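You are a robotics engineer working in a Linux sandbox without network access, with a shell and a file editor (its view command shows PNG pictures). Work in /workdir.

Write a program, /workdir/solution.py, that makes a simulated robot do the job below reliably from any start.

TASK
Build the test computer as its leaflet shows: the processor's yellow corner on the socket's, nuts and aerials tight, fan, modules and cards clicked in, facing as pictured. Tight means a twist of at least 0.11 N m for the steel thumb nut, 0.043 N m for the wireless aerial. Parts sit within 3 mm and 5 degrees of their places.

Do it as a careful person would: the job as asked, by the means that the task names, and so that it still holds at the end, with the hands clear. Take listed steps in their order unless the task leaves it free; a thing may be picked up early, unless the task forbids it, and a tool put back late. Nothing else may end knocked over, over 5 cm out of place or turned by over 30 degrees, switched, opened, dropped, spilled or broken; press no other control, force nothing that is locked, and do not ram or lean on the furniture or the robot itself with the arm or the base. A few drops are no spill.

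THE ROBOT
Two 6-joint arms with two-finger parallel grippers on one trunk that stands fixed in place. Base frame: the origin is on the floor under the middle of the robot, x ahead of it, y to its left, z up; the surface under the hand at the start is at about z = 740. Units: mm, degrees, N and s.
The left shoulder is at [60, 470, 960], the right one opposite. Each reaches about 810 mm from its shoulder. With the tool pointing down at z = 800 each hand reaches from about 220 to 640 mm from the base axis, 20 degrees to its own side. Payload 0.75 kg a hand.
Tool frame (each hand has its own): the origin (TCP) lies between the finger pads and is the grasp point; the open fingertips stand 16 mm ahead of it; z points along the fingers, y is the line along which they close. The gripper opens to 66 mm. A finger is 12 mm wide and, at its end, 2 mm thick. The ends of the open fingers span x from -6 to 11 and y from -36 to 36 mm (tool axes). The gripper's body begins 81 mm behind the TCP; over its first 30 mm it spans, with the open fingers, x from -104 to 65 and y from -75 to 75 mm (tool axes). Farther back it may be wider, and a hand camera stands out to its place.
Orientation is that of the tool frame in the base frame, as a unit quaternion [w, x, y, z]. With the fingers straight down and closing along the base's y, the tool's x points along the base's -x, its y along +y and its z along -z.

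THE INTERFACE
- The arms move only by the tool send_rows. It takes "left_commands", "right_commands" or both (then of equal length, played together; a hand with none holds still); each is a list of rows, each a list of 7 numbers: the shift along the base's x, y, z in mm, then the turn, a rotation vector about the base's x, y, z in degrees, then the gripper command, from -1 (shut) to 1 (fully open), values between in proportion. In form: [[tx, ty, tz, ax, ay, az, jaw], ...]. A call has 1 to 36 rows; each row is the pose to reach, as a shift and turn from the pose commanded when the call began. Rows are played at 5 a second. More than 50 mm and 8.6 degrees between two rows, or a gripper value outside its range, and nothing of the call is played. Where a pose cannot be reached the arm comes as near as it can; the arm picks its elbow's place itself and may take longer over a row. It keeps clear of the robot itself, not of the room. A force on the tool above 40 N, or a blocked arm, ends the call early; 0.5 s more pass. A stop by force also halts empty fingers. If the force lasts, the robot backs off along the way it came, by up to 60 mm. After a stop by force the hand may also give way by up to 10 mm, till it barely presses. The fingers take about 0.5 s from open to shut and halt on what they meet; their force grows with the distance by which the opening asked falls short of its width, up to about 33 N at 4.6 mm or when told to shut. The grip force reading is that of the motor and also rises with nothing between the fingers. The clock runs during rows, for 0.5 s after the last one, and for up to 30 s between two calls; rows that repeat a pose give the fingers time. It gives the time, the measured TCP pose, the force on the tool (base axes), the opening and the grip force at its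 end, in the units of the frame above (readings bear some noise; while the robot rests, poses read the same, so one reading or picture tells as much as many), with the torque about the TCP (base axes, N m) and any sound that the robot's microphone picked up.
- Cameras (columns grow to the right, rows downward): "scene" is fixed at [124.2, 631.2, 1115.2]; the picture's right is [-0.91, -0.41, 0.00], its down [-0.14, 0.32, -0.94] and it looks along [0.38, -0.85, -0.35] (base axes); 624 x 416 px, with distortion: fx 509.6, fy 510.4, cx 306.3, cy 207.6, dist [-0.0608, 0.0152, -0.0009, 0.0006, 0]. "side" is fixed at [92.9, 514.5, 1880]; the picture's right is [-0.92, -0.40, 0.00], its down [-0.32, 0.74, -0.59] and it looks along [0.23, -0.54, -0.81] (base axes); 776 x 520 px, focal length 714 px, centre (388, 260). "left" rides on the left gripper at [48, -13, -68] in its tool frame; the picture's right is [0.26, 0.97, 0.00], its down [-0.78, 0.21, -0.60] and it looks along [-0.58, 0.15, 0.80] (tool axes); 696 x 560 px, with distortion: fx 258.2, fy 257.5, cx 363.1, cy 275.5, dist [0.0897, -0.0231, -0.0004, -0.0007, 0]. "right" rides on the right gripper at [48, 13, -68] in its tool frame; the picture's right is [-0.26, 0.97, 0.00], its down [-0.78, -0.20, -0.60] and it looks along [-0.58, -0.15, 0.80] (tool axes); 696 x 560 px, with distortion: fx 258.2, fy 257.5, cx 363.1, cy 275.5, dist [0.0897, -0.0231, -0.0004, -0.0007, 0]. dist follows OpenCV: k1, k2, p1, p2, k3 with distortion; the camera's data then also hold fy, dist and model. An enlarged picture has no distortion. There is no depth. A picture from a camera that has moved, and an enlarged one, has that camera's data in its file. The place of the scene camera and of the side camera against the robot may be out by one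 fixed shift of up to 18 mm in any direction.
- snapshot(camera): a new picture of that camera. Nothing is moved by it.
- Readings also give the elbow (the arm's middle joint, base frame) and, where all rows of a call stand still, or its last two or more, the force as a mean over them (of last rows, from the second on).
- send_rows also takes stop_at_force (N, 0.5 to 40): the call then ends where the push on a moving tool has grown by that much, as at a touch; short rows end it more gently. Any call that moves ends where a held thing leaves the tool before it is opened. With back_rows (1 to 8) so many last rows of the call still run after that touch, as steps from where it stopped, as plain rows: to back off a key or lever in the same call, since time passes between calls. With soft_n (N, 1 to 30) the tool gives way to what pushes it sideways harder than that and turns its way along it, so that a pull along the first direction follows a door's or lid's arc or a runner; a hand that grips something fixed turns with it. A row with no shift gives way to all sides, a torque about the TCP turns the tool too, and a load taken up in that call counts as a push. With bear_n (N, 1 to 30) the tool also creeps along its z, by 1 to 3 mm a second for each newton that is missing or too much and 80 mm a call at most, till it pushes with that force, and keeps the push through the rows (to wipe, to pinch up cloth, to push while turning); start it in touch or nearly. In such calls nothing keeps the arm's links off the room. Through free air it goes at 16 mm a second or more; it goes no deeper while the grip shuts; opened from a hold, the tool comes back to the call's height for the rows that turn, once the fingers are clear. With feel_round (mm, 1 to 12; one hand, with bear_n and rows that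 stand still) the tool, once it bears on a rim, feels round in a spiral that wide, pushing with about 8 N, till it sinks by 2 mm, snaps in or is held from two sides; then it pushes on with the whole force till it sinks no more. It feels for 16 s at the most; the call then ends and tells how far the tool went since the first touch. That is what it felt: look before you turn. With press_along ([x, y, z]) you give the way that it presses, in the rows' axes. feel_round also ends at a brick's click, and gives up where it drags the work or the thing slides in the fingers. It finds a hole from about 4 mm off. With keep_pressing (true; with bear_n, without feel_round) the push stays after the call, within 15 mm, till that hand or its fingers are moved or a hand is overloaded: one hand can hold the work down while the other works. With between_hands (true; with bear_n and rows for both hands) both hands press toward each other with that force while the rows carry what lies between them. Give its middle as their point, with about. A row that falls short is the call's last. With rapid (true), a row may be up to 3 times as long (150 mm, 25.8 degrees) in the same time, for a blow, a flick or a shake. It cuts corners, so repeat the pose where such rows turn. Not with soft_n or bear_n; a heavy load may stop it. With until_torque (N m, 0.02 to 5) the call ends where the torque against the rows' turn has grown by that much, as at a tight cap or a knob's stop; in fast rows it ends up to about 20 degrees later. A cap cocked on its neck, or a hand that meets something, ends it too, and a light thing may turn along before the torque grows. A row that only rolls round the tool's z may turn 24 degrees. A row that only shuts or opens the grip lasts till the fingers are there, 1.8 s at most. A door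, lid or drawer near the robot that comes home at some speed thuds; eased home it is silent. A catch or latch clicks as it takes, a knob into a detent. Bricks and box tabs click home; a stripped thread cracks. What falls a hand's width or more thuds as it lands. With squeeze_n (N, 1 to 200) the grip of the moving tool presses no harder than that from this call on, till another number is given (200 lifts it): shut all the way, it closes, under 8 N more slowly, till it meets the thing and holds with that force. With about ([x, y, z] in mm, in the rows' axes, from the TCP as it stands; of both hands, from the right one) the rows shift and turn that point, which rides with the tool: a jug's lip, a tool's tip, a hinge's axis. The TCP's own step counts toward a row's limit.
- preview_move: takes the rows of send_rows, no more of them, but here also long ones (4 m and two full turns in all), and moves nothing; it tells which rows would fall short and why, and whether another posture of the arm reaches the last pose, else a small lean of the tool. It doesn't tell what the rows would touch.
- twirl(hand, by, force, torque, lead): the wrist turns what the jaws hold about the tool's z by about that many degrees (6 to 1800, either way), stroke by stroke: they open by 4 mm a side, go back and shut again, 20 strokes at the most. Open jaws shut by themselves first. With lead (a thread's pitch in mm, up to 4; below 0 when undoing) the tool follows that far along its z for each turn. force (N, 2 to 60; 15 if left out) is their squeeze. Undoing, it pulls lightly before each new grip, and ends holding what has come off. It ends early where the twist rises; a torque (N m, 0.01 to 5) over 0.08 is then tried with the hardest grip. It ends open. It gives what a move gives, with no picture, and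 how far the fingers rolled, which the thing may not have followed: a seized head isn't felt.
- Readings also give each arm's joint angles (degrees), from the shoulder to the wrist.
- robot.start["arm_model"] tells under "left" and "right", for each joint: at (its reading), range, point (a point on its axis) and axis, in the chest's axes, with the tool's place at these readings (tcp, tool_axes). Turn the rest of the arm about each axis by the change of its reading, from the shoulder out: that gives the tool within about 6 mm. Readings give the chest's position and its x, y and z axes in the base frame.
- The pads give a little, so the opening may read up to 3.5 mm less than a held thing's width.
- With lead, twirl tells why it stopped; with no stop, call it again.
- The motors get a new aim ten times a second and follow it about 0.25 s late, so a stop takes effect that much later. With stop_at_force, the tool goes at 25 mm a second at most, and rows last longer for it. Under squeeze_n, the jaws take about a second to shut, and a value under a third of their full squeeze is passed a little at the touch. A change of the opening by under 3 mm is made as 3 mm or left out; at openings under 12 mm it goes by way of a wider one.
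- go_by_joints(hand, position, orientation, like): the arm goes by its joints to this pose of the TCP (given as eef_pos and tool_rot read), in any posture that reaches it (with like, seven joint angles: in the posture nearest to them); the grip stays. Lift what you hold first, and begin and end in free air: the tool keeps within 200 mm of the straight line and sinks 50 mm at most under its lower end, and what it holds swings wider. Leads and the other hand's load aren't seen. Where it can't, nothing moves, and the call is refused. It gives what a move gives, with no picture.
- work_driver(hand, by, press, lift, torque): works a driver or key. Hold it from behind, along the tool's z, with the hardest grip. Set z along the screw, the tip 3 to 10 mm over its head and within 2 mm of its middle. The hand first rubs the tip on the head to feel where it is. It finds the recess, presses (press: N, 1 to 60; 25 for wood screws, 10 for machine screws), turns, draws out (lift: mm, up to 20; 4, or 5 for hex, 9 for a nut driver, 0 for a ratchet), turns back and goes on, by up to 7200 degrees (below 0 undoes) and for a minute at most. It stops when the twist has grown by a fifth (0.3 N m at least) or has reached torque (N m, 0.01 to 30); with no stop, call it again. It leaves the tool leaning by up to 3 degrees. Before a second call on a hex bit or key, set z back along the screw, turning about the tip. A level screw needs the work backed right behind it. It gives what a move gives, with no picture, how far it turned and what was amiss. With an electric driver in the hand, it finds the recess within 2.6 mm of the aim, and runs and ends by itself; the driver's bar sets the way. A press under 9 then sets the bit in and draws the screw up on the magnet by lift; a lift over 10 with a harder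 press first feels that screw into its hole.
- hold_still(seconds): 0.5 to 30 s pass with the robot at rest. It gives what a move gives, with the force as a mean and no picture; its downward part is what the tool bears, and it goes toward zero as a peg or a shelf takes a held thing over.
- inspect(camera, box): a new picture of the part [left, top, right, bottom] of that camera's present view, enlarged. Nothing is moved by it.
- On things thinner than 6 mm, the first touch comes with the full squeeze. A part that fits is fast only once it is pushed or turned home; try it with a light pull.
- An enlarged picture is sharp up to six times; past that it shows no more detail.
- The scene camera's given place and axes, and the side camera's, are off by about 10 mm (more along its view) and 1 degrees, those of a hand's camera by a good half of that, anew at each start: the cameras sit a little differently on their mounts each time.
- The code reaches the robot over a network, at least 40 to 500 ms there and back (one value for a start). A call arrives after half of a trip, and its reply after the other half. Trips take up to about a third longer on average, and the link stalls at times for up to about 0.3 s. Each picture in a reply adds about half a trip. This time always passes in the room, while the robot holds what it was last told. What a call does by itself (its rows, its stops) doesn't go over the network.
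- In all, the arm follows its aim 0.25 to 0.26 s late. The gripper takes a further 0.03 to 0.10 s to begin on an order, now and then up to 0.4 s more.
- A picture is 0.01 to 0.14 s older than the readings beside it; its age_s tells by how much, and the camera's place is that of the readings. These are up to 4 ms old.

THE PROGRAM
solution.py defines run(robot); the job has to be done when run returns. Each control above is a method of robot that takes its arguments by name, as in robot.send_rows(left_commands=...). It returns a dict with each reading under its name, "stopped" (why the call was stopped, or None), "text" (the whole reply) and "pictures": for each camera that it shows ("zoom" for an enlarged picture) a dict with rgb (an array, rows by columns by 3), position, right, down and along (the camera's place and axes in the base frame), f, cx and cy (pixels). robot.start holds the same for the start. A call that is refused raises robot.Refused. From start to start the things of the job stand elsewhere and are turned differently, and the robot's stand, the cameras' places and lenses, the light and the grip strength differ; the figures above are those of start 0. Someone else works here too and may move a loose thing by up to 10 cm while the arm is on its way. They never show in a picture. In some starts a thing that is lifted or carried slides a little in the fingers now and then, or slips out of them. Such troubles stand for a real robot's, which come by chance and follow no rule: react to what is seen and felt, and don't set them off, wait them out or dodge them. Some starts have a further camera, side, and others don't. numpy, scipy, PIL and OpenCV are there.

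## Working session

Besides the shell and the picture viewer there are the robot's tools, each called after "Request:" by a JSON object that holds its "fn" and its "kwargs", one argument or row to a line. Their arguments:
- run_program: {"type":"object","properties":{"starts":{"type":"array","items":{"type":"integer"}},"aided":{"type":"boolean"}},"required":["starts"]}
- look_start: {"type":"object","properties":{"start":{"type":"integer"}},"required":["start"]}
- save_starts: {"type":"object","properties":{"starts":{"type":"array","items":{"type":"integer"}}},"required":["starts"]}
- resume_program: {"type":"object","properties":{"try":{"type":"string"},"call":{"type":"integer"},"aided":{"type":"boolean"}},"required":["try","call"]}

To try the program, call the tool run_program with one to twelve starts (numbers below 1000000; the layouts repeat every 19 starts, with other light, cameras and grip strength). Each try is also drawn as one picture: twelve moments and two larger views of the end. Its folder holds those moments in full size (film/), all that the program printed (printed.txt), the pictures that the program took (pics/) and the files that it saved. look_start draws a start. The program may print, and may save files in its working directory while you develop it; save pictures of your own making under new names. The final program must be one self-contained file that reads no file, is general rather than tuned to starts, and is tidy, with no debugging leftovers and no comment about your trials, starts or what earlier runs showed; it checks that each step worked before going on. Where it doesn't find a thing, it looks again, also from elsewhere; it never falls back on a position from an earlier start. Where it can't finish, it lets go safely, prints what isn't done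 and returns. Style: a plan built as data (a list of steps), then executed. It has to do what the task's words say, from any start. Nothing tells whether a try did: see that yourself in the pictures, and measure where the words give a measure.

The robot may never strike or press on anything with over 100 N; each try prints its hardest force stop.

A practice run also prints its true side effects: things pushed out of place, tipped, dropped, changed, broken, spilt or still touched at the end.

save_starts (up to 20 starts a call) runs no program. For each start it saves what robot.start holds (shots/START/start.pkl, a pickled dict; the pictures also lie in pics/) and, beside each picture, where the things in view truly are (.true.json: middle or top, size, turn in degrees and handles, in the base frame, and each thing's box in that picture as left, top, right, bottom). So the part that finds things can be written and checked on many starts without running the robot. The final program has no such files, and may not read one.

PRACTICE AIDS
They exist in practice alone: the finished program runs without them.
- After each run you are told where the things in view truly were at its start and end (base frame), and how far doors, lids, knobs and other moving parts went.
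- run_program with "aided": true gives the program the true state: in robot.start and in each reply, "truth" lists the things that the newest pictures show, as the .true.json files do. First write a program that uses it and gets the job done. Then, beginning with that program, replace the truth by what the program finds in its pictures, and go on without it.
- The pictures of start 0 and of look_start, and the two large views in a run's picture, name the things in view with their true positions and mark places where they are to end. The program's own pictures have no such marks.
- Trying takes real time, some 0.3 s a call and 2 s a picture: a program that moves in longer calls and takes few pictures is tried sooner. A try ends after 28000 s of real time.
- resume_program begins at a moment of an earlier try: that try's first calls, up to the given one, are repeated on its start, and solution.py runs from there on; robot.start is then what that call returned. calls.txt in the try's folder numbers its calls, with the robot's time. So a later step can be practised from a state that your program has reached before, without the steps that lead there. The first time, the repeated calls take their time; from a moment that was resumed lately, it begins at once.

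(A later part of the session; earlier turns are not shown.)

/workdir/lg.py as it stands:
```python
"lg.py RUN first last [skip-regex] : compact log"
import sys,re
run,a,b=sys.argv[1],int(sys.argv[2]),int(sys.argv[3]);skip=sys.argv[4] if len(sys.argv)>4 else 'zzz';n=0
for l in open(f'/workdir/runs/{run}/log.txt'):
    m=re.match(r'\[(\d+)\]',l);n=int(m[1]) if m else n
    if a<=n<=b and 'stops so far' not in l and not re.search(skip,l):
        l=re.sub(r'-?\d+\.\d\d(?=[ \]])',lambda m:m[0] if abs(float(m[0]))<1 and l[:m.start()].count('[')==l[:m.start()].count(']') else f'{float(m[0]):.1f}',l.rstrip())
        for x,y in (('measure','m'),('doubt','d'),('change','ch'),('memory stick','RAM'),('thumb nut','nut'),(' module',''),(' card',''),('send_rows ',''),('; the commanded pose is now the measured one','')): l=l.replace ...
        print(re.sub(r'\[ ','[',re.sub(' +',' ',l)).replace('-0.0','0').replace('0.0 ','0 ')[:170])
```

```bash
cd /workdir && awk -F'[][]' '$2>=585 && $2<=643' runs/041_start53/log.txt | grep -v measure | cut -c1-200; cat src/e_board.py | head -60
```

```text
[594]   land 7 calls [ 1.17  0.21  2.   -0.49  0.26 -0.25]
[599]     bear 22 {} [ 40.8 -22.3  28.7]
[614]   land 11 calls [ 0.7  -0.3   1.76  0.08 -0.08  0.07]
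[619]     bear 24 {} [ 41.5 -23.   31.4]
[626]   land 3 calls [-0.18 -0.16  0.67  0.19 -0.1   0.18]
[630]    >> send_rows the right tool went since the first touch: [-4.3, -2.1, -4.6]
[631]     bear 26 {} [ 37.8 -31.1  32.8]
[638]   land 3 calls [-0.59  0.19  1.36  0.06 -0.35  0.08]
[643]     bear 28 {} [ 42.9 -21.3  28.1]
from d_fit import *


# ---------------------------------------------------------------- the bench
# The world's frame lies on the table under the middle of the mainboard; the ports are on its +y side.

TABLE, FRONT = 740.0, -206.0
MAT, PCB, SLOT_TOP = 12.0, 29.6, 37.6

# The small bright components on the circuit board, which serve as landmarks.
SPECKS = np.insert(np.reshape([
    -101.64, 25.17, -98.48, 115.53, -94.19, -82.96, -91.88, -24.22, -87.18, 9.39, -91.22, 14.86, -86.90, 79.13,
    -83.72, 126.30, -73.98, -91.84, -75.67, -31.06, -68.14, -28.62, -71.37, 6.35, -68.37, 33.45, -80.78, 41.53,
    -75.36, 56.29, -73.65, 77.71, -68.08, 77.83, -80.99, 94.33, -76.67, 99.41, -73.62, 105.32, -74.21, 111.12,
    -52.72, -89.55, -52.69, -84.84, -59.97, -13.40, -64.58, 101.26, -67.14, 118.95, -55.72, 120.30, -65.06, 126.94,
    -41.39, -96.46, -42.30, -90.64, -46.25, -46.23, -42.89, -41.02, -37.49, -21.76, -37.83, -13.56, -38.76, -6.00,
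    -38.76, 39.66, -38.81, 43.87, -42.68, 75.19, -43.61, 105.02, -23.75, -95.27, -35.98, -85.65, -24.43, -82.57,
    -23.86, -77.52, -34.50, -71.98, -36.36, -35.04, -25.76, -2.94, -33.58, 33.49, -30.61, 57.77, -27.40, 95.48,
    -32.61, 112.31, -33.44, 128.15, -11.45, -73.36, -11.95, -57.48, -21.97, -53.63, -8.65, -49.16, -16.44, -42.90,
    -14.93, -6.15, -9.01, -5.86, -9.09, 0.34, -12.91, 2.76, -13.00, 9.19, -7.87, 10.49, -9.07, 24.51, -20.83, 25.99,
    -8.55, 47.42, -15.66, 49.86, -11.71, 54.84, -10.93, 63.28, -20.42, 82.61, -6.53, -75.87, -0.39, -72.18,
    3.32, -16.20, -2.50, 37.51, 6.43, 63.70, -1.84, 93.08, -1.97, 119.81, 13.72, -92.16, 19.07, -90.73, 14.82, -66.61,
    10.15, -61.85, 17.40, -47.86, 16.66, 2.22, 34.64, -93.51, 28.35, -93.02, 29.55, -88.26, 31.12, -78.98,
    35.33, -67.66, 28.57, -19.84, 35.05, 68.84, 42.20, -97.31, 38.46, -92.55, 40.55, -65.39, 46.65, -56.07,
    41.22, 70.74, 59.88, -55.89, 62.66, -41.38, 58.62, -20.40, 64.83, 68.81, 59.96, 73.15, 73.78, -64.73,
    76.36, -54.76, 77.90, -14.09, 79.98, -1.46, 71.40, 25.21, 73.42, 32.18, 81.12, 50.46, 69.18, 56.20, 76.87, 91.63,
    89.77, -64.56, 88.28, -57.92, 94.31, -50.74, 89.21, -42.54, 83.04, -8.17, 96.37, -7.26, 89.68, -2.78,
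    94.39, 22.68, 86.50, 57.95, 96.59, 63.84, 99.88, -52.84, 104.42, -19.80, 97.47, 51.27, 105.30, 52.90,
    102.39, 83.23, 97.46, 88.19, 101.84, 92.72], (-1, 2)), 2, PCB, axis=1)

SLOTS = {"right memory": (35.9, -31, 132.8, 8.2), "left memory": (35.9, 105, 132.8, 8.2),
         "orange": (-4, -83, 29.2, 8.6), "yellow": (67.9, -83, 56.6, 8.6),
         "graphics": (-58, 50, 8.4, 91.6), "sound": (-100, 75, 8.6, 29.2)}
SOCKET = (36, 37)
STUDS = [(-24, 37), (96, 37)]
POSTS = [(-84.7, -127), (84.7, -127)]
STUD_TOP, POST_SEAT, POST_TOP = 55.4, 42.4, 50.2

MAINBOARD = Shape(
    [box(0, 0, 240, 290, MAT, 18), box(0, 15.2, 225.5, 244.2, PCB - 1.6, PCB), box(*SOCKET, 47.9, 47.9, PCB, 33.6),
     box(-69.1, -53.3, 34, 35, PCB, 38.6), box(36, 79.7, 66, 5.5, PCB, 36.3), box(36, -6.2, 68, 7.8, PCB, 35.2)]
    + [box(*slot, PCB, SLOT_TOP) for slot in SLOTS.values()]
    + [box(x, 129.7, 16, 14, PCB, 43.3) for x in (-19.6, 14.3, 50.4, 85.3)]
    + [solid for stud in STUDS for solid in (rod(*stud, 8.9, PCB, 38.9), rod(*stud, 5, 38.9, STUD_TOP))]
    + [solid for post in POSTS for solid in (rod(*post, 12.5, 18, POST_SEAT), rod(*post, 5.9, POST_SEAT, POST_TOP))], spacing=5)

# The tray under the mainboard, with the holders for the cards and the processor's pedestal.
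HOLDERS = [(55, -185, 137.5, 12), (55, -230, 137.5, 12), (10, -295, 34, 12), (85, -295, 59, 12), (-65, -252, 12, 97),
           (-125, -252, 12, 34)]
TRAY = Shape([box(-15, 0, 300, 690, -MAT, MAT), box(-120, 200, 28, 28, MAT, 22)]
             + [box(*holder, MAT, 21) for holder in HOLDERS], spacing=12)
DECK = Shape([box(-30, 0, 420, 1280, 770, 835)] + [rod(60, y, diameter, 835, top) for y in (-470, 470)
                                                   for diameter, top in ((210, 860), (140, 1000))], spacing=60)
FLOOR = Shape([box(FRONT - 200, 0, 400, 1600, -1, 0)], spacing=25)
```

```bash
cd /workdir && for r in 038_start0 038_start3 040_start4 040_start13 041_start42 041_start53; do echo == $r; grep -E "STEP|first touch|bear |heard|set_in" runs/$r/log.txt | sed -e 's/>> send_rows//' -e 's/the commanded.*//' -e 's/stopped in row 2//' -e 's/tool went since the first touch//' -e 's/it sank and bears again, or is held from two sides/SANK/' | awk '/STEP [0-3] |STEP 1[12]/{s=1} /STEP [4-9] |STEP 10/{s=0} !s' | cut -c1-110 | head -${N:-60}; done | head -150
```

```text
== 038_start0
[72] STEP 5 left memory stick clicked in sim 164s
[93]   set_in right tilt 20.099999999999994
[106]     the right : [1.3, -1.4, -6.5] / heard: snap /  (right hand): SANK; 
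[106] FEEL  (right hand): SANK; 
[115] STEP 6 right memory stick clicked in sim 248s
[134]   set_in right tilt 0.30000000000001137
[147]     the right : [3.9, 6.4, -9.2] /  (right hand): SANK; 
[147] FEEL  (right hand): SANK; 
[163]     the right : [1.5, 0.6, -5.3] / heard: snap /  (right hand): SANK; 
[163] FEEL  (right hand): SANK; 
[173] STEP 7 orange module clicked in sim 329s
[192]   set_in right tilt 1.5
[205]     the right : [-0.1, 0.4, -5.3] / heard: snap /  (right hand): SANK; 
[205] FEEL  (right hand): SANK; 
[216] STEP 8 yellow module clicked in sim 391s
[236]   set_in right tilt 47.69999999999999
[249]     the right : [-3.8, -1.0, -3.6]
[249] FEEL None | time_s: 468.5 / right joints allow a turn about the tool's z of: [110.0, -230.0] / the right
[279]     the right : [-1.9, -1.1, -5.4] / heard: snap /  (right hand): SANK; 
[279] FEEL  (right hand): SANK; 
[290] STEP 9 graphics card clicked in sim 515s
[350]   set_in left tilt 29.30000000000001
[380]     the left : [0.4, -0.6, -5.0] / heard: snap /  (left hand): SANK; 
[380] FEEL  (left hand): SANK; 
[390] STEP 10 sound card clicked in sim 691s
[409]   set_in right tilt 10.099999999999994
[428]     the right : [1.3, 1.1, -5.2] / heard: snap /  (right hand): SANK; 
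[428] FEEL  (right hand): SANK; 
== 038_start3
[62] STEP 5 left memory stick clicked in sim 129s
[96]   set_in left tilt 50.30000000000001
[118]     the left : [-0.6, 0.0, -4.2]
[118] FEEL None | time_s: 304.8 / left joints allow a turn about the tool's z of: [110.0, -240.0] / the left :
[140]     the left : [-1.4, 0.4, -6.3] / heard: snap /  (left hand): SANK; 
[140] FEEL  (left hand): SANK; 
[150] STEP 6 right memory stick clicked in sim 357s
[168]   set_in right tilt 19.69999999999999
[186]     the right : [-0.1, -2.6, -6.8] / heard: snap /  (right hand): SANK; 
[186] FEEL  (right hand): SANK; 
[195] STEP 7 orange module clicked in sim 453s
[214]   set_in right tilt 0.8000000000000114
[230]     the right : [-3.6, 0.6, -3.5]
[230] FEEL None | time_s: 534.0 / right joints allow a turn about the tool's z of: [310.0, -30.0] / the right 
[248]     the right : [0.1, 0.6, -5.3] / heard: snap /  (right hand): SANK; 
[248] FEEL  (right hand): SANK; 
[259] STEP 8 yellow module clicked in sim 564s
[328]   set_in right tilt 20.30000000000001
[342]     the right : [1.0, 0.5, -5.2] / heard: snap /  (right hand): SANK; 
[342] FEEL  (right hand): SANK; 
[354] STEP 9 graphics card clicked in sim 741s
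[371]   set_in right tilt 20.0
[386]     the right : [-1.4, -0.9, -5.4] / heard: snap /  (right hand): SANK; 
[386] FEEL  (right hand): SANK; 
[395] STEP 10 sound card clicked in sim 828s
[414]   set_in right tilt 9.900000000000006
[429]     the right : [2.7, 3.2, -6.0] / heard: snap /  (right hand): SANK; 
[429] FEEL  (right hand): SANK; 
== 040_start4
[348] STEP 4 fan clicked onto the heat sink sim 722s
[367]   set_in left tilt 10.300000000000011
[403]     the left : [-1.8, 1.7, -0.3]
[404]     bear 22 {'feel_round': 3} [34.8 37.6 67.8]
[424]     the left : [0.0, 0.3, -5.6] / heard: snap /  (left hand): SANK; 
[425]     bear 24 {'feel_round': 3} [36.2 36.5 63.5]
[431] STEP 5 left memory stick clicked in sim 858s
[467]   set_in left tilt 50.69999999999999
[528]     the left : [2.1, -0.1, -6.3] /  (left hand): SANK; 
[529]     bear 26 {'feel_round': 3} [ 45.1 104.   33.1]
[545]     the left : [0.1, 0.0, -5.3] /  (left hand): SANK; 
[546]     bear 28 {'feel_round': 3} [ 38.7 103.9  32.5]
[583]   set_in left tilt 20.19999999999999
[605]     the left : [0.9, -0.6, -8.1] / heard: snap /  (left hand): SANK; 
[606]     bear 22 {'feel_round': 3} [ 37.9 104.4  29.2]
[611] STEP 6 right memory stick clicked in sim 1228s
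[689] STEP 7 orange module clicked in sim 1408s
[712]   set_in right tilt 0.19999999999998863
[738]     the right : [-0.1, 0.4, -5.6] / heard: snap /  (right hand): SANK; 
[739]     bear 22 {'feel_round': 3} [ -3.1 -83.   25.5]
[745] STEP 8 yellow module clicked in sim 1498s
[810]   set_in right tilt 7.699999999999989
[828]     the right : [-1.0, -0.1, -5.6] / heard: snap /  (right hand): SANK; 
[829]     bear 22 {'feel_round': 3} [ 68.5 -83.   31.5]
[835] STEP 9 graphics card clicked in sim 1676s
[873]   set_in left tilt 19.400000000000006
[890]     the left : [0.6, 2.0, -2.8] /  (left hand): SANK; 
[891]     bear 22 {'feel_round': 3} [-57.4  51.2  34.3]
[893]     bear 22 {} [-55.8  49.5  33.7]
[915]     the left : [0.5, -0.6, -4.8] / heard: snap /  (left hand): SANK; 
[916]     bear 24 {'feel_round': 3} [-57.3  49.2  31.7]
[921] STEP 10 sound card clicked in sim 1835s
[939]   set_in right tilt 9.199999999999989
[958]     the right : [0.4, 1.8, -4.8] / heard: snap /  (right hand): SANK; 
[959]     bear 22 {'feel_round': 3} [-99.   77.7  32.4]
== 040_start13
[498] STEP 4 fan clicked onto the heat sink sim 965s
[521]   set_in right tilt 30.099999999999994
[535] STEP 5 left memory stick clicked in sim 1043s
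[583]   set_in left tilt 40.30000000000001
[602]     the left : [-1.6, -0.1, -1.6]
[603]     bear 22 {'feel_round': 3} [ 37.7 104.5  32.1]
[605]     bear 22 {} [ 39.6 104.2  32.8]
[631]     the left : [-0.4, 1.5, -1.9]
[632]     bear 24 {'feel_round': 3} [ 38.  106.   33.4]
[634]     bear 24 {} [ 40.2 104.8  33.3]
[690]   set_in left tilt 40.400000000000006
[719]     the left : [-0.8, 0.1, -5.9] / heard: snap /  (left hand): SANK; 
[720]     bear 22 {'feel_round': 3} [ 37.  104.7  30.9]
[726] STEP 6 right memory stick clicked in sim 1428s
[744]   set_in right tilt 19.599999999999994
[759]     the right : [-1.8, -0.8, -6.0] / heard: snap /  (right hand): SANK; 
[760]     bear 22 {'feel_round': 3} [ 36.6 -30.6  30.7]
[766] STEP 7 orange module clicked in sim 1505s
[785]   set_in right tilt 7.0
[817]     the right : [-0.6, 0.0, -5.2] / heard: snap /  (right hand): SANK; 
[818]     bear 22 {'feel_round': 3} [ -3.3 -82.4  24.3]
[824] STEP 8 yellow module clicked in sim 1593s
[885]   set_in right tilt 30.0
[903]     the right : [-0.5, 0.4, -5.1] / heard: snap /  (right hand): SANK; 
[904]     bear 22 {'feel_round': 3} [ 69.6 -82.5  31.7]
[911] STEP 9 graphics card clicked in sim 1754s
[928]   set_in right tilt 20.400000000000006
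[953]     the right : [-1.9, -5.9, -3.7] /  (right hand): SANK; 
[954]     bear 22 {'feel_round': 3} [-57.1  49.6  32.7]
[956]     bear 22 {} [-55.9  50.7  32.8]
[972]     the right : [1.1, -0.8, -5.2] / heard: snap /  (right hand): SANK; 
[973]     bear 24 {'feel_round': 3} [-58.5  50.   31.2]
[979] STEP 10 sound card clicked in sim 1886s
[998]   set_in right tilt 10.400000000000006
[1022]     the right : [0.7, -0.4, -5.3] / heard: snap /  (right hand): SANK; 
[1023]     bear 22 {'feel_round': 3} [-99.1  76.2  31.4]
== 041_start42
[433] STEP 4 fan clicked onto the heat sink sim 811s
[461]   set_in left tilt 9.800000000000011
[478]     the left : [-0.6, 0.1, -6.3] / heard: snap /  (left hand): SANK; 
[479]     bear 22 {} [36.2 35.4 62.3]
[485] STEP 5 left memory stick clicked in sim 889s
[524]   set_in left tilt 49.099999999999994
[546]     the left : [-3.1, 1.1, -4.9]
[547]     bear 22 {} [ 37.  104.8  32.9]
[563]     the left : [-2.2, 0.7, -4.0] / heard: snap /  (left hand): SANK; 
[564]     bear 24 {} [ 37.3 104.6  31.5]
[570] STEP 6 right memory stick clicked in sim 1070s
[685]   set_in left tilt 43.0
[705]     the left : [-1.7, 0.2, -3.5] /  (left hand): SANK; 
[706]     bear 22 {} [ 37.5 -31.5  33.9]
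[721]     the left : [-3.3, 2.6, -5.7] /  (left hand): SANK; 
[722]     bear 24 {} [ 37.6 -31.2  33.2]
[737]     the left : [2.1, -4.9, -10.2] /  (left hand): SANK; 
[738]     bear 26 {} [ 43.9 -40.5  29.4]
```

```bash
cd /workdir && cat sh.py big.py; ./py big.py 041_start53 629 635 799 805; cat src/f_parts.py
```

```text
"contact sheet of dbg pictures: sh.py rundir [first last] [width]"
import sys,glob,cv2,numpy as np
d=sorted(glob.glob('/workdir/runs/'+sys.argv[1]+'*'))[-1];a,b=(int(sys.argv[2]),int(sys.argv[3])) if len(sys.argv)>3 else (0,9999);pat=sys.argv[4] if len(sys.argv)>4 else ''
ims=[cv2.imread(f) for f in sorted(glob.glob(d+f'/dbg/*{pat}*.jpg')) if a<=int(f.split('/')[-1][:4])<=b]
tiles=[im[:,i:i+330] for im in ims for i in range(0,im.shape[1],330)];n=4 if len(tiles)<=16 else 6
tiles+=[np.zeros_like(tiles[0])]*(-len(tiles)%n);o=np.vstack([np.hstack(tiles[i:i+n]) for i in range(0,len(tiles),n)])
if n>4:o=cv2.resize(o,None,fx=.75,fy=.75,interpolation=cv2.INTER_AREA)
cv2.imwrite('/tmp/a.png',o);print(d,len(tiles))
"big.py RUN call... : large overlays of the dbg hand pickles (close views)"
import sys,glob,pickle,cv2,numpy as np
ims=[]
for n in sys.argv[2:]:
    n,_,which=n.partition(':')
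    d=pickle.load(open(glob.glob(f'/workdir/runs/{sys.argv[1]}/dbg/{int(n):04d}_*.pkl')[0],'rb'))
    for i,v in enumerate(d['views']):
        if which and str(i) not in which: continue
        v=v['close'] or v;im=(255*(v['picture']['rgb'][...,::-1]/255.)**(1/1.6)).astype(np.uint8);ims.append(cv2.resize(im,(640,515),interpolation=cv2.INTER_CUBIC))
ims+=[np.zeros_like(ims[0])]*(len(ims)%2)
cv2.imwrite('/tmp/a.png',np.vstack([np.hstack(ims[i:i+2]) for i in range(0,len(ims),2)]))
from e_board import *


# ---------------------------------------------------------------- the parts
# A part's frame lies at the middle of its underside, with z up as it is built in and x along its length.

TAB = 6.0
UP, FLAT = [(0, 0, 1)], [(0, 1, 0), (0, -1, 0)]
FLIPS = [turn(axis) for axis in np.vstack([np.zeros(3), 180 * np.eye(3)])]
QUARTERS = [rz(angle) for angle in (0, 90, 180, 270)]


class Kind:
    """A kind of part: its shape and main colour, which axes may point up at rest, and the turns that look alike."""

    def __init__(self, name, shape, colour, rests, twins, holders=()):
        self.name, self.shape, self.colour, self.rests = name, shape, colour, rests
        self.round = bool(shape.solids[0, 6])
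        size = shape.high - shape.low
        self.stands = [up for up in rests if self.round or np.abs(up) @ size < 1.6 * size.min()][:2]
        middle = pose(shape.middle if self.round else shape.solids[0, :3])
        self.twins = [middle @ pose(rotation=twin) @ inverse(middle) for twin in twins]
        self.holders = [pose((x, y, 21 - TAB), rz(0 if length > width else -90)) for x, y, length, width in holders]


def card(length, thickness, height, tab, colour, marks=(), **options):
    solids = [box(0, 0, length, thickness, TAB, height, colour), box(0, 0, tab, 1.6, 0, TAB, "gold")]
    return Shape(solids, marks, **options)


CORNERS = np.array(list(itertools.product((-1, 1), repeat=2)))
PROCESSOR = Kind("processor", Shape(
    [box(0, 0, 36, 36, 2, 6, "white"), box(0, 0, 40, 40, 0, 2, "green")],
    [patch(2, 6, [(-17.3, 17.3), (-5.3, 17.3), (-17.3, 5.3)], "yellow")]), "white", UP, QUARTERS)
SINK = Kind("heat sink", Shape(
    [box(0, 0, 54, 54, 0, 23.2, "copper"), box(0, 0, 139.6, 17.2, 0.9, 3.2, "steel")]
    + [rod(x, y, 3.8, 23.2, 29.6, "dark") for x, y in 20 * CORNERS],
    [patch(2, 3.2, ring(x, 0, 6.55)) for x in (-60, 60)], spacing=3), "copper", UP + FLAT, QUARTERS[:2])
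NUT = Kind("thumb nut", Shape(
    [rod(0, 0, 15.5, 3.85, 23.7, "steel"), rod(0, 0, 10.7, 0, 3.85, "steel")],
    [patch(2, 23.7, ring(0, 0, 5.7), "dark"), patch(2, 0, ring(0, 0, 6.9), side=-1)], spacing=1.5), "steel", UP + FLAT, FLIPS[:2])
FAN = Kind("fan", Shape(
    [box(0, 0, 52, 52, 0, 15, "white")],
    [patch(2, 15, ring(0, 0, 46.8), "dark")] + [patch(2, 15, ring(x, y, 4.7)) for x, y in 20 * CORNERS]),
    "dark", UP, FLIPS[:1])
MEMORY = Kind("memory stick", card(
    133, 7, 36, 126, "red", [patch(1, 3.5 * side, [(-26.4, 35.4), (-18.5, 24), (18.5, 24), (26.4, 35.4)], side=side)
                             for side in (-1, 1)], spacing=3, rounding=0.6), "red", UP + FLAT, FLIPS[:2], HOLDERS[:2])
YELLOW = Kind("yellow module", card(54, 14, 40, 49.5, "yellow", spacing=2, rounding=1.2),
              "yellow", UP + FLAT, FLIPS[:2], HOLDERS[3:4])
ORANGE = Kind("orange module", card(28, 9, 46, 22.6, "orange", spacing=2, rounding=1.3),
              "orange", UP + FLAT, FLIPS[:2], HOLDERS[2:3])
GRAPHICS = Kind("graphics card", card(
    150, 18, 64, 85, "dark", [patch(1, -9, ring(x, 35, 48.2), side=-1) for x in (-33, 33)]
    + [patch(2, 64, oblong(0, 0, 105, 6.4), "lime")], spacing=3.5, rounding=0.4), "dark", UP + FLAT, FLIPS, HOLDERS[4:5])
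SOUND = Kind("sound card", card(
    70, 9, 50, 22.6, "blue", [patch(2, 50, ring(x, -1, 6.1), colour) for x, colour in ((-15, "lime"), (0, None), (15, "white"))],
    rounding=0.5), "blue", UP + FLAT, FLIPS, HOLDERS[5:])
AERIAL = Kind("aerial", Shape(
    [rod(0, 0, 9.4, 40, 98, "dark", 11.4), rod(0, 0, 14, 0, 24, "dark"), rod(0, 0, 14, 24, 27), rod(0, 0, 14, 27, 34.4, "dark"),
     rod(0, 0, 11.4, 34.4, 40, "dark", 14), rod(0, 0, 6, 98, 102, "dark", 9.4)], spacing=2.5), "dark", UP + FLAT, FLIPS[:2])
KINDS = [YELLOW, MEMORY, MEMORY, SOUND, SINK, ORANGE, GRAPHICS, FAN, PROCESSOR, AERIAL, AERIAL, NUT, NUT]
```

```bash
cd /workdir && ./py lg.py 041_start53 1100 1560 'shut|coarse' | cut -c1-170
```

```text
[1104] m yellow sup 0.75 gap 38.9 ch [-0.1 0.1 -0.5 0.2 0.2 0.0] d [0.2 0.1]
[1110] land 4 calls [0 0.7 -1.0 -0.2 0.1 0.2 ]
[1112] take yellow left tilt 68 open 64 sup 0.79 refit [-0.3 -1. 1.2 -0.5 -0.6 0.1] gap 52.7/54.0 miss [-0.5 -0.2 -0.5 -0.5 -0.1 0.1 ]
[1116] m yellow sup 0.68 gap 52.7 ch [-1.1 -0.1 -0.2 -0.2 1.2 -0.1] d [0.1]
[1116] plan yellow left hand over 0.5s 6.8 L:hand over R:set in
[1125] m yellow sup 0.64 gap 52.7 ch [0.7 -0.3 -0.5 0.2 -0.5 -0.2] d [0.1 0.1]
[1135] land 8 calls [-0.4 -0.2 -0.7 0 0.1 -0.1]
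[1137] take yellow right tilt 65 open 24 sup 0.64 refit [1.7 -0.1 2.2 1.2 -0.3 -0.2] gap 12.8/14.0 miss [0.4 0.6 0.5 0 -0.2 -0.2]
[1141] m yellow sup 0.62 gap 12.8 ch [0.1 0.3 -0.4 -0.4 -0.3 -0.1] d [0.1]
[1141] plan yellow right set in 0.0s 0.1
[1141] set_in right tilt 9.5
[1149] m yellow sup 0.70 gap 12.8 ch [-1.3 -0.1 4.4 0.5 -2.6 0.3 ] d [0.1 0.1]
[1153] m yellow sup 0.66 gap 12.8 ch [0 0.1 -0.2 0.2 -0.5 0.1] d [0.1 0.1]
[1157] land 4 calls [0.3 0.1 -0.1 0.1 0.1 0.2]
[1161] m yellow sup 0.72 gap 12.8 ch [0 0 -0.9 0.2 0.2 -0.3] d [0.1 0.1]
[1162] >> the right tool went since the first touch: [-2.5, 0.3, -2.8]
[1163] bear 22 {} [67.8 -82.5 34.4]
[1168] m yellow sup 0.70 gap 12.8 ch [0 -0.1 0.3 0 -0.5 0.2] d [0.1 0.1]
[1171] land 3 calls [-0.1 -0.1 1.9 0.1 0.2 -0.1]
[1175] m yellow sup 0.72 gap 12.8 ch [-0.1 0.2 -0.8 0.1 -0.3 0] d [0.1 0.1]
[1176] >> the right tool went since the first touch: [2.6, 5.3, -6.2] / stopped in row 2 (right hand): it sank and bears again, or is held from two sides; the commanded p
[1177] bear 24 {} [73.6 -74.7 31.9]
[1182] m yellow sup 0.71 gap 13.0 ch [0.4 0.1 -0.3 0.5 1.2 -0.2] d [0.1 0.1]
[1185] land 3 calls [-0.1 0.1 1.2 0.1 -0.1 0.2]
[1189] m yellow sup 0.71 gap 12.8 ch [-0.3 -0.3 0.2 -0.3 0 0.2] d [0.1 0.1]
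[1190] >> the right tool went since the first touch: [2.2, 5.5, -6.6] / stopped in row 2 (right hand): it sank and bears again, or is held from two sides; the commanded p
[1191] bear 26 {} [74.9 -74.7 31.9]
[1196] m yellow sup 0.66 gap 13.0 ch [0.2 0.2 -1.1 0.5 1.0 -0.2] d [0.1 0.1]
[1207] land 11 calls [0.5 -0.3 2.3 0.4 -0.3 0.2]
[1211] m yellow sup 0.69 gap 12.8 ch [-0.3 -0.2 0.8 -0.7 0.8 0.0] d [0.1 0.1]
[1212] >> the right tool went since the first touch: [-0.7, -0.6, -0.9]
[1213] bear 28 {} [71.6 -82. 37.1]
!! yellow clicked in: the yellow does not go in
[1214] plan yellow right hand over 0.6s 13.6 R:hand over L:hand over R:set in
[1222] m yellow sup 0.69 gap 12.8 ch [-0.4 -0.1 1.6 -0.1 -4.7 0.2] d [0.7 0.3]
[1226] m yellow sup 0.68 gap 12.8 ch [0 0 -0.1 0 -0.1 0] d [0.7 0.3]
[1236] land 8 calls [-0.6 1.0 -0.7 -0.6 -0.4 0.3]
[1238] take yellow left tilt 32 open 64 sup 0.83 refit [-3.0 1.5 1.1 3.6 0.3 3.5] gap 52.7/54.0 miss [-0.2 0.8 -0.5 -0.6 -0.5 0.3]
[1242] m yellow sup 0.75 gap 52.7 ch [0.9 0.2 -0.6 -0.2 -1.1 0] d [0.3]
[1242] plan yellow left hand over 0.5s 6.8 L:hand over R:set in
[1251] m yellow sup 0.83 gap 52.7 ch [1.1 -0.8 -1.7 0.1 -0.8 0.1] d [0.1 0.2]
[1265] land 12 calls [0.3 -1.4 -0.8 -0.3 0.3 0]
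[1267] take yellow right tilt 50 open 24 sup 0.74 refit [-0.7 -0.4 2.9 0.5 -0.6 -0.5] gap 13.1/14.0 miss [1.1 -0.8 -0.1 0 -0.1 0]
[1271] m yellow sup 0.65 gap 13.0 ch [-3.3 -0.2 2.1 0.9 -4.4 -0.4] d [0.2]
[1273] m yellow sup 0.67 gap 13.0 ch [-1.1 0.1 0.6 -0.2 -3.3 0] d [0.2]
[1273] plan yellow right set in 0.0s 0.3
[1273] set_in right tilt 27.900000000000006
[1282] m yellow sup 0.65 gap 13.0 ch [3.9 0.3 -1.5 0 8.6 0.4] d [0.2 0.1]
[1287] m yellow sup 0.64 gap 13.0 ch [0.1 -0.2 -0.1 0.1 0 0.1 ] d [0.2 0.1]
[1294] land 7 calls [0.9 -0.3 1.6 0.3 -0.3 0.1]
[1298] m yellow sup 0.66 gap 12.8 ch [0 -0.1 -0.5 0.1 0.8 0.1] d [0.1 0.1]
[1299] >> the right tool went since the first touch: [2.3, 3.9, -6.8] / stopped in row 2 (right hand): it sank and bears again, or is held from two sides; the commanded p
[1300] bear 22 {} [76.2 -75.1 32. ]
[1306] m yellow sup 0.63 gap 12.8 ch [-0.3 0.2 0.5 -0.9 -4.4 -0.1] d [0.1 0.1]
[1313] land 7 calls [0.5 -0.1 1.5 0.1 -0.3 -0.1]
[1317] m yellow sup 0.68 gap 12.8 ch [0.2 0.1 -0.8 0 1.6 -0.1] d [0.1 0.1]
[1318] >> the right tool went since the first touch: [6.6, 6.8, -8.8] / stopped in row 2 (right hand): it sank and bears again, or is held from two sides; the commanded p
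[1319] bear 24 {} [82. -71. 30.9]
[1325] m yellow sup 0.65 gap 13.0 ch [-1.2 -0.1 -0.1 -0.6 -7.9 -0.3] d [0.2 0.1]
[1330] m yellow sup 0.65 gap 13.0 ch [-0.5 0.3 -0.1 0.1 -0.2 0.1] d [0.2 0.1]
[1337] land 7 calls [0 -0.5 0.3 0.1 0.2 -0.1]
[1341] m yellow sup 0.64 gap 12.8 ch [1.5 -0.2 -1.4 0.4 0.4 0.2] d [0.2 0.1]
[1342] >> the right tool went since the first touch: [-5.7, -2.4, -4.0]
[1343] bear 26 {} [68. -83. 34.]
[1348] m yellow sup 0.65 gap 12.8 ch [-0.3 -0.1 0.2 0.6 1.0 0.2] d [0.2 0.1]
[1355] land 7 calls [0.3 -0.1 1.9 0.2 -0.2 0.3]
[1359] m yellow sup 0.66 gap 12.8 ch [0.5 0.3 0.2 -0.2 0.8 0] d [0.2 0.1]
[1360] >> the right tool went since the first touch: [-0.7, -1.6, -1.3]
[1361] bear 28 {} [73.1 -83. 36.2]
!! yellow clicked in: the yellow does not go in
[1362] plan yellow right hand over 0.5s 15.2 R:hand over L:hand over R:set in
[1371] m yellow sup 0.68 gap 12.8 ch [-1.5 -0.2 -0.1 -0.4 1.5 -0.1] d [0.4 0.1]
[1381] land 8 calls [0.3 -0.8 -0.7 -0.4 -0.4 0.3]
[1383] take yellow left tilt 54 open 64 sup 0.81 refit [-0.2 0.1 -0.1 2.0 -0.2 1.4] gap 52.9/54.0 miss [-0.4 -0.4 -0.8 -0.4 -0.4 0.3]
[1387] m yellow sup 0.76 gap 52.9 ch [1.4 -0.3 -1.4 -0.8 -2.4 -0.3] d [0.1]
[1387] plan yellow left hand over 0.4s 7.7 L:hand over R:set in
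[1395] m yellow sup 0.70 gap 52.9 ch [0.4 0.3 -0.1 -0.4 2.7 -0.1 ] d [0.7 0.3]
[1406] land 8 calls [0 0.6 -0.2 0 0.3 -0.1 ]
[1408] take yellow right tilt 54 open 24 sup 0.81 refit [-0.1 -1.4 0.6 -2.4 -0.6 3.4] gap 12.8/14.0 miss [0.2 0.6 -0.1 0 0.3 -0.1 ]
[1412] m yellow sup 0.62 gap 12.8 ch [0.5 0.4 -0.5 0.6 -0.1 -0.3] d [0.2]
[1412] plan yellow right set in 0.0s 0.4
[1412] set_in right tilt 29.80000000000001
[1418] m yellow sup 0.68 gap 12.8 ch [0 -0.2 5.1 0.2 1.2 0.3] d [0.2 0.1]
[1422] m yellow sup 0.68 gap 12.8 ch [-0.2 -0.2 0.1 -0.1 0.1 0] d [0.1 0.1]
[1426] land 4 calls [-0.4 0 1.4 0.1 0.1 0.1]
[1430] m yellow sup 0.70 gap 12.8 ch [-0.6 -0.1 -0.1 0.1 0.1 -0.1] d [0.2 0.1]
[1431] >> the right tool went since the first touch: [1.9, 8.3, -6.9] / stopped in row 2 (right hand): it sank and bears again, or is held from two sides; the commanded p
[1432] bear 22 {} [74.6 -71.8 31.7]
[1437] m yellow sup 0.69 gap 13.0 ch [0.6 0.4 -0.3 0.6 2.4 -0.6] d [0.1 0.1]
[1440] land 3 calls [-0.1 0.1 0.9 -0.2 -0.2 0.2]
[1444] m yellow sup 0.70 gap 12.8 ch [-0.9 -0.3 0 -0.2 0 0.3] d [0.2 0.1]
[1445] >> the right tool went since the first touch: [-4.9, -2.5, -2.6]
[1446] bear 24 {} [68.5 -83.3 35. ]
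[1451] m yellow sup 0.63 gap 12.8 ch [0.6 0.2 -0.4 -0.3 -1.9 0.6] d [0.2 0.1]
[1454] land 3 calls [0.2 -0.2 1.1 0.1 -0.2 0.1]
[1458] m yellow sup 0.71 gap 12.8 ch [-0.3 -0.2 0.6 0 -0.1 -0.1] d [0.2 0.1]
[1459] >> the right tool went since the first touch: [3.0, 11.3, -9.7] / stopped in row 2 (right hand): it sank and bears again, or is held from two sides; the commanded 
[1460] bear 26 {} [76.6 -67.8 29.2]
[1465] m yellow sup 0.70 gap 12.8 ch [-0.3 0.2 -1.3 0.7 4.6 -0.4] d [0.1 0.1]
[1468] land 3 calls [0.8 -0.2 1.7 0.1 -0.1 -0.1]
[1473] m yellow sup 0.71 gap 12.8 ch [-0.3 -0.1 0.4 -0.2 -0.1 0] d [0.2 0.1]
[1474] >> the right tool went since the first touch: [-2.9, -0.9, -2.5]
[1475] bear 28 {} [68.1 -82.9 34.8]
!! yellow clicked in: the yellow does not go in
[1476] plan yellow right hand over 0.6s 15.7 R:hand over L:hand over R:set in
[1485] m yellow sup 0.63 gap 12.8 ch [1.0 -0.2 -0.2 -1.4 -2.1 0.5] d [0.7 0.2]
[1492] land 4 calls [-0.3 -0.1 -1.0 -0.4 0.1 0.1]
[1494] take yellow left tilt 71 open 64 sup 0.77 refit [-0.1 -0.8 -0.8 -3.2 1.9 1.4] gap 52.7/54.0 miss [-0.2 -0.5 -0.5 -0.5 -0.3 0.1]
[1498] m yellow sup 0.76 gap 52.7 ch [0.4 0 2.6 -0.1 16.1 0.1] d [0.7]
[1500] m yellow sup 0.63 gap 52.7 ch [1.5 -0. -2.7 0 1.0 0.1] d [0.7]
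[1500] plan yellow left hand over 0.4s 8.6 L:hand over R:set in
[1509] m yellow sup 0.54 gap 52.7 ch [-1.5 -0. 1.6 0.4 -7.7 -0.1] d [0.2 0.1]
[1513] m yellow sup 0.71 gap 52.7 ch [0.1 -0.1 -2.6 0.2 -7.0 0.1] d [0.2 0.1]
[1517] m yellow sup 0.70 gap 52.7 ch [0.1 0.1 -0.1 -0.1 0. -0.1] d [0.2 0.1]
[1523] land 4 calls [1.2 -0.4 0.1 -0.1 0.1 -0.1]
[1525] take yellow right tilt 71 open 24 sup 0.70 refit [2.3 -1.3 0.8 2.0 5.0 -13.8] gap 12.8/14.0 miss [0.5 0.5 1. 0 -0.2 0.0]
[1529] m yellow sup 0.73 gap 12.8 ch [0.3 -0.3 -1.1 0.6 1.5 0.1] d [0.1]
[1529] plan yellow right set in 0.0s 0.6
[1529] set_in right tilt 38.400000000000006
[1539] m yellow sup 0.65 gap 12.8 ch [0.6 0.6 -0.7 -0.3 -1.6 0] d [0.2 0.1]
[1546] land 7 calls [0.4 -0.5 0.8 0.1 0.1 0.2]
[1550] m yellow sup 0.69 gap 12.8 ch [-0.2 -0.3 -0.2 0.2 0.3 0.0] d [0.2 0.1]
[1551] >> the right tool went since the first touch: [-1.5, -0.9, -5.9] / heard: snap / stopped in row 2 (right hand): it sank and bears again, or is held from two sides;
[1552] bear 22 {} [69. -82.4 31.3]
[1558] seat yellow 0.65 [-0.1 0.1 -0.3 0.3 0 0.2]
[1558] STEP 9 graphics clicked in sim 3397s
```

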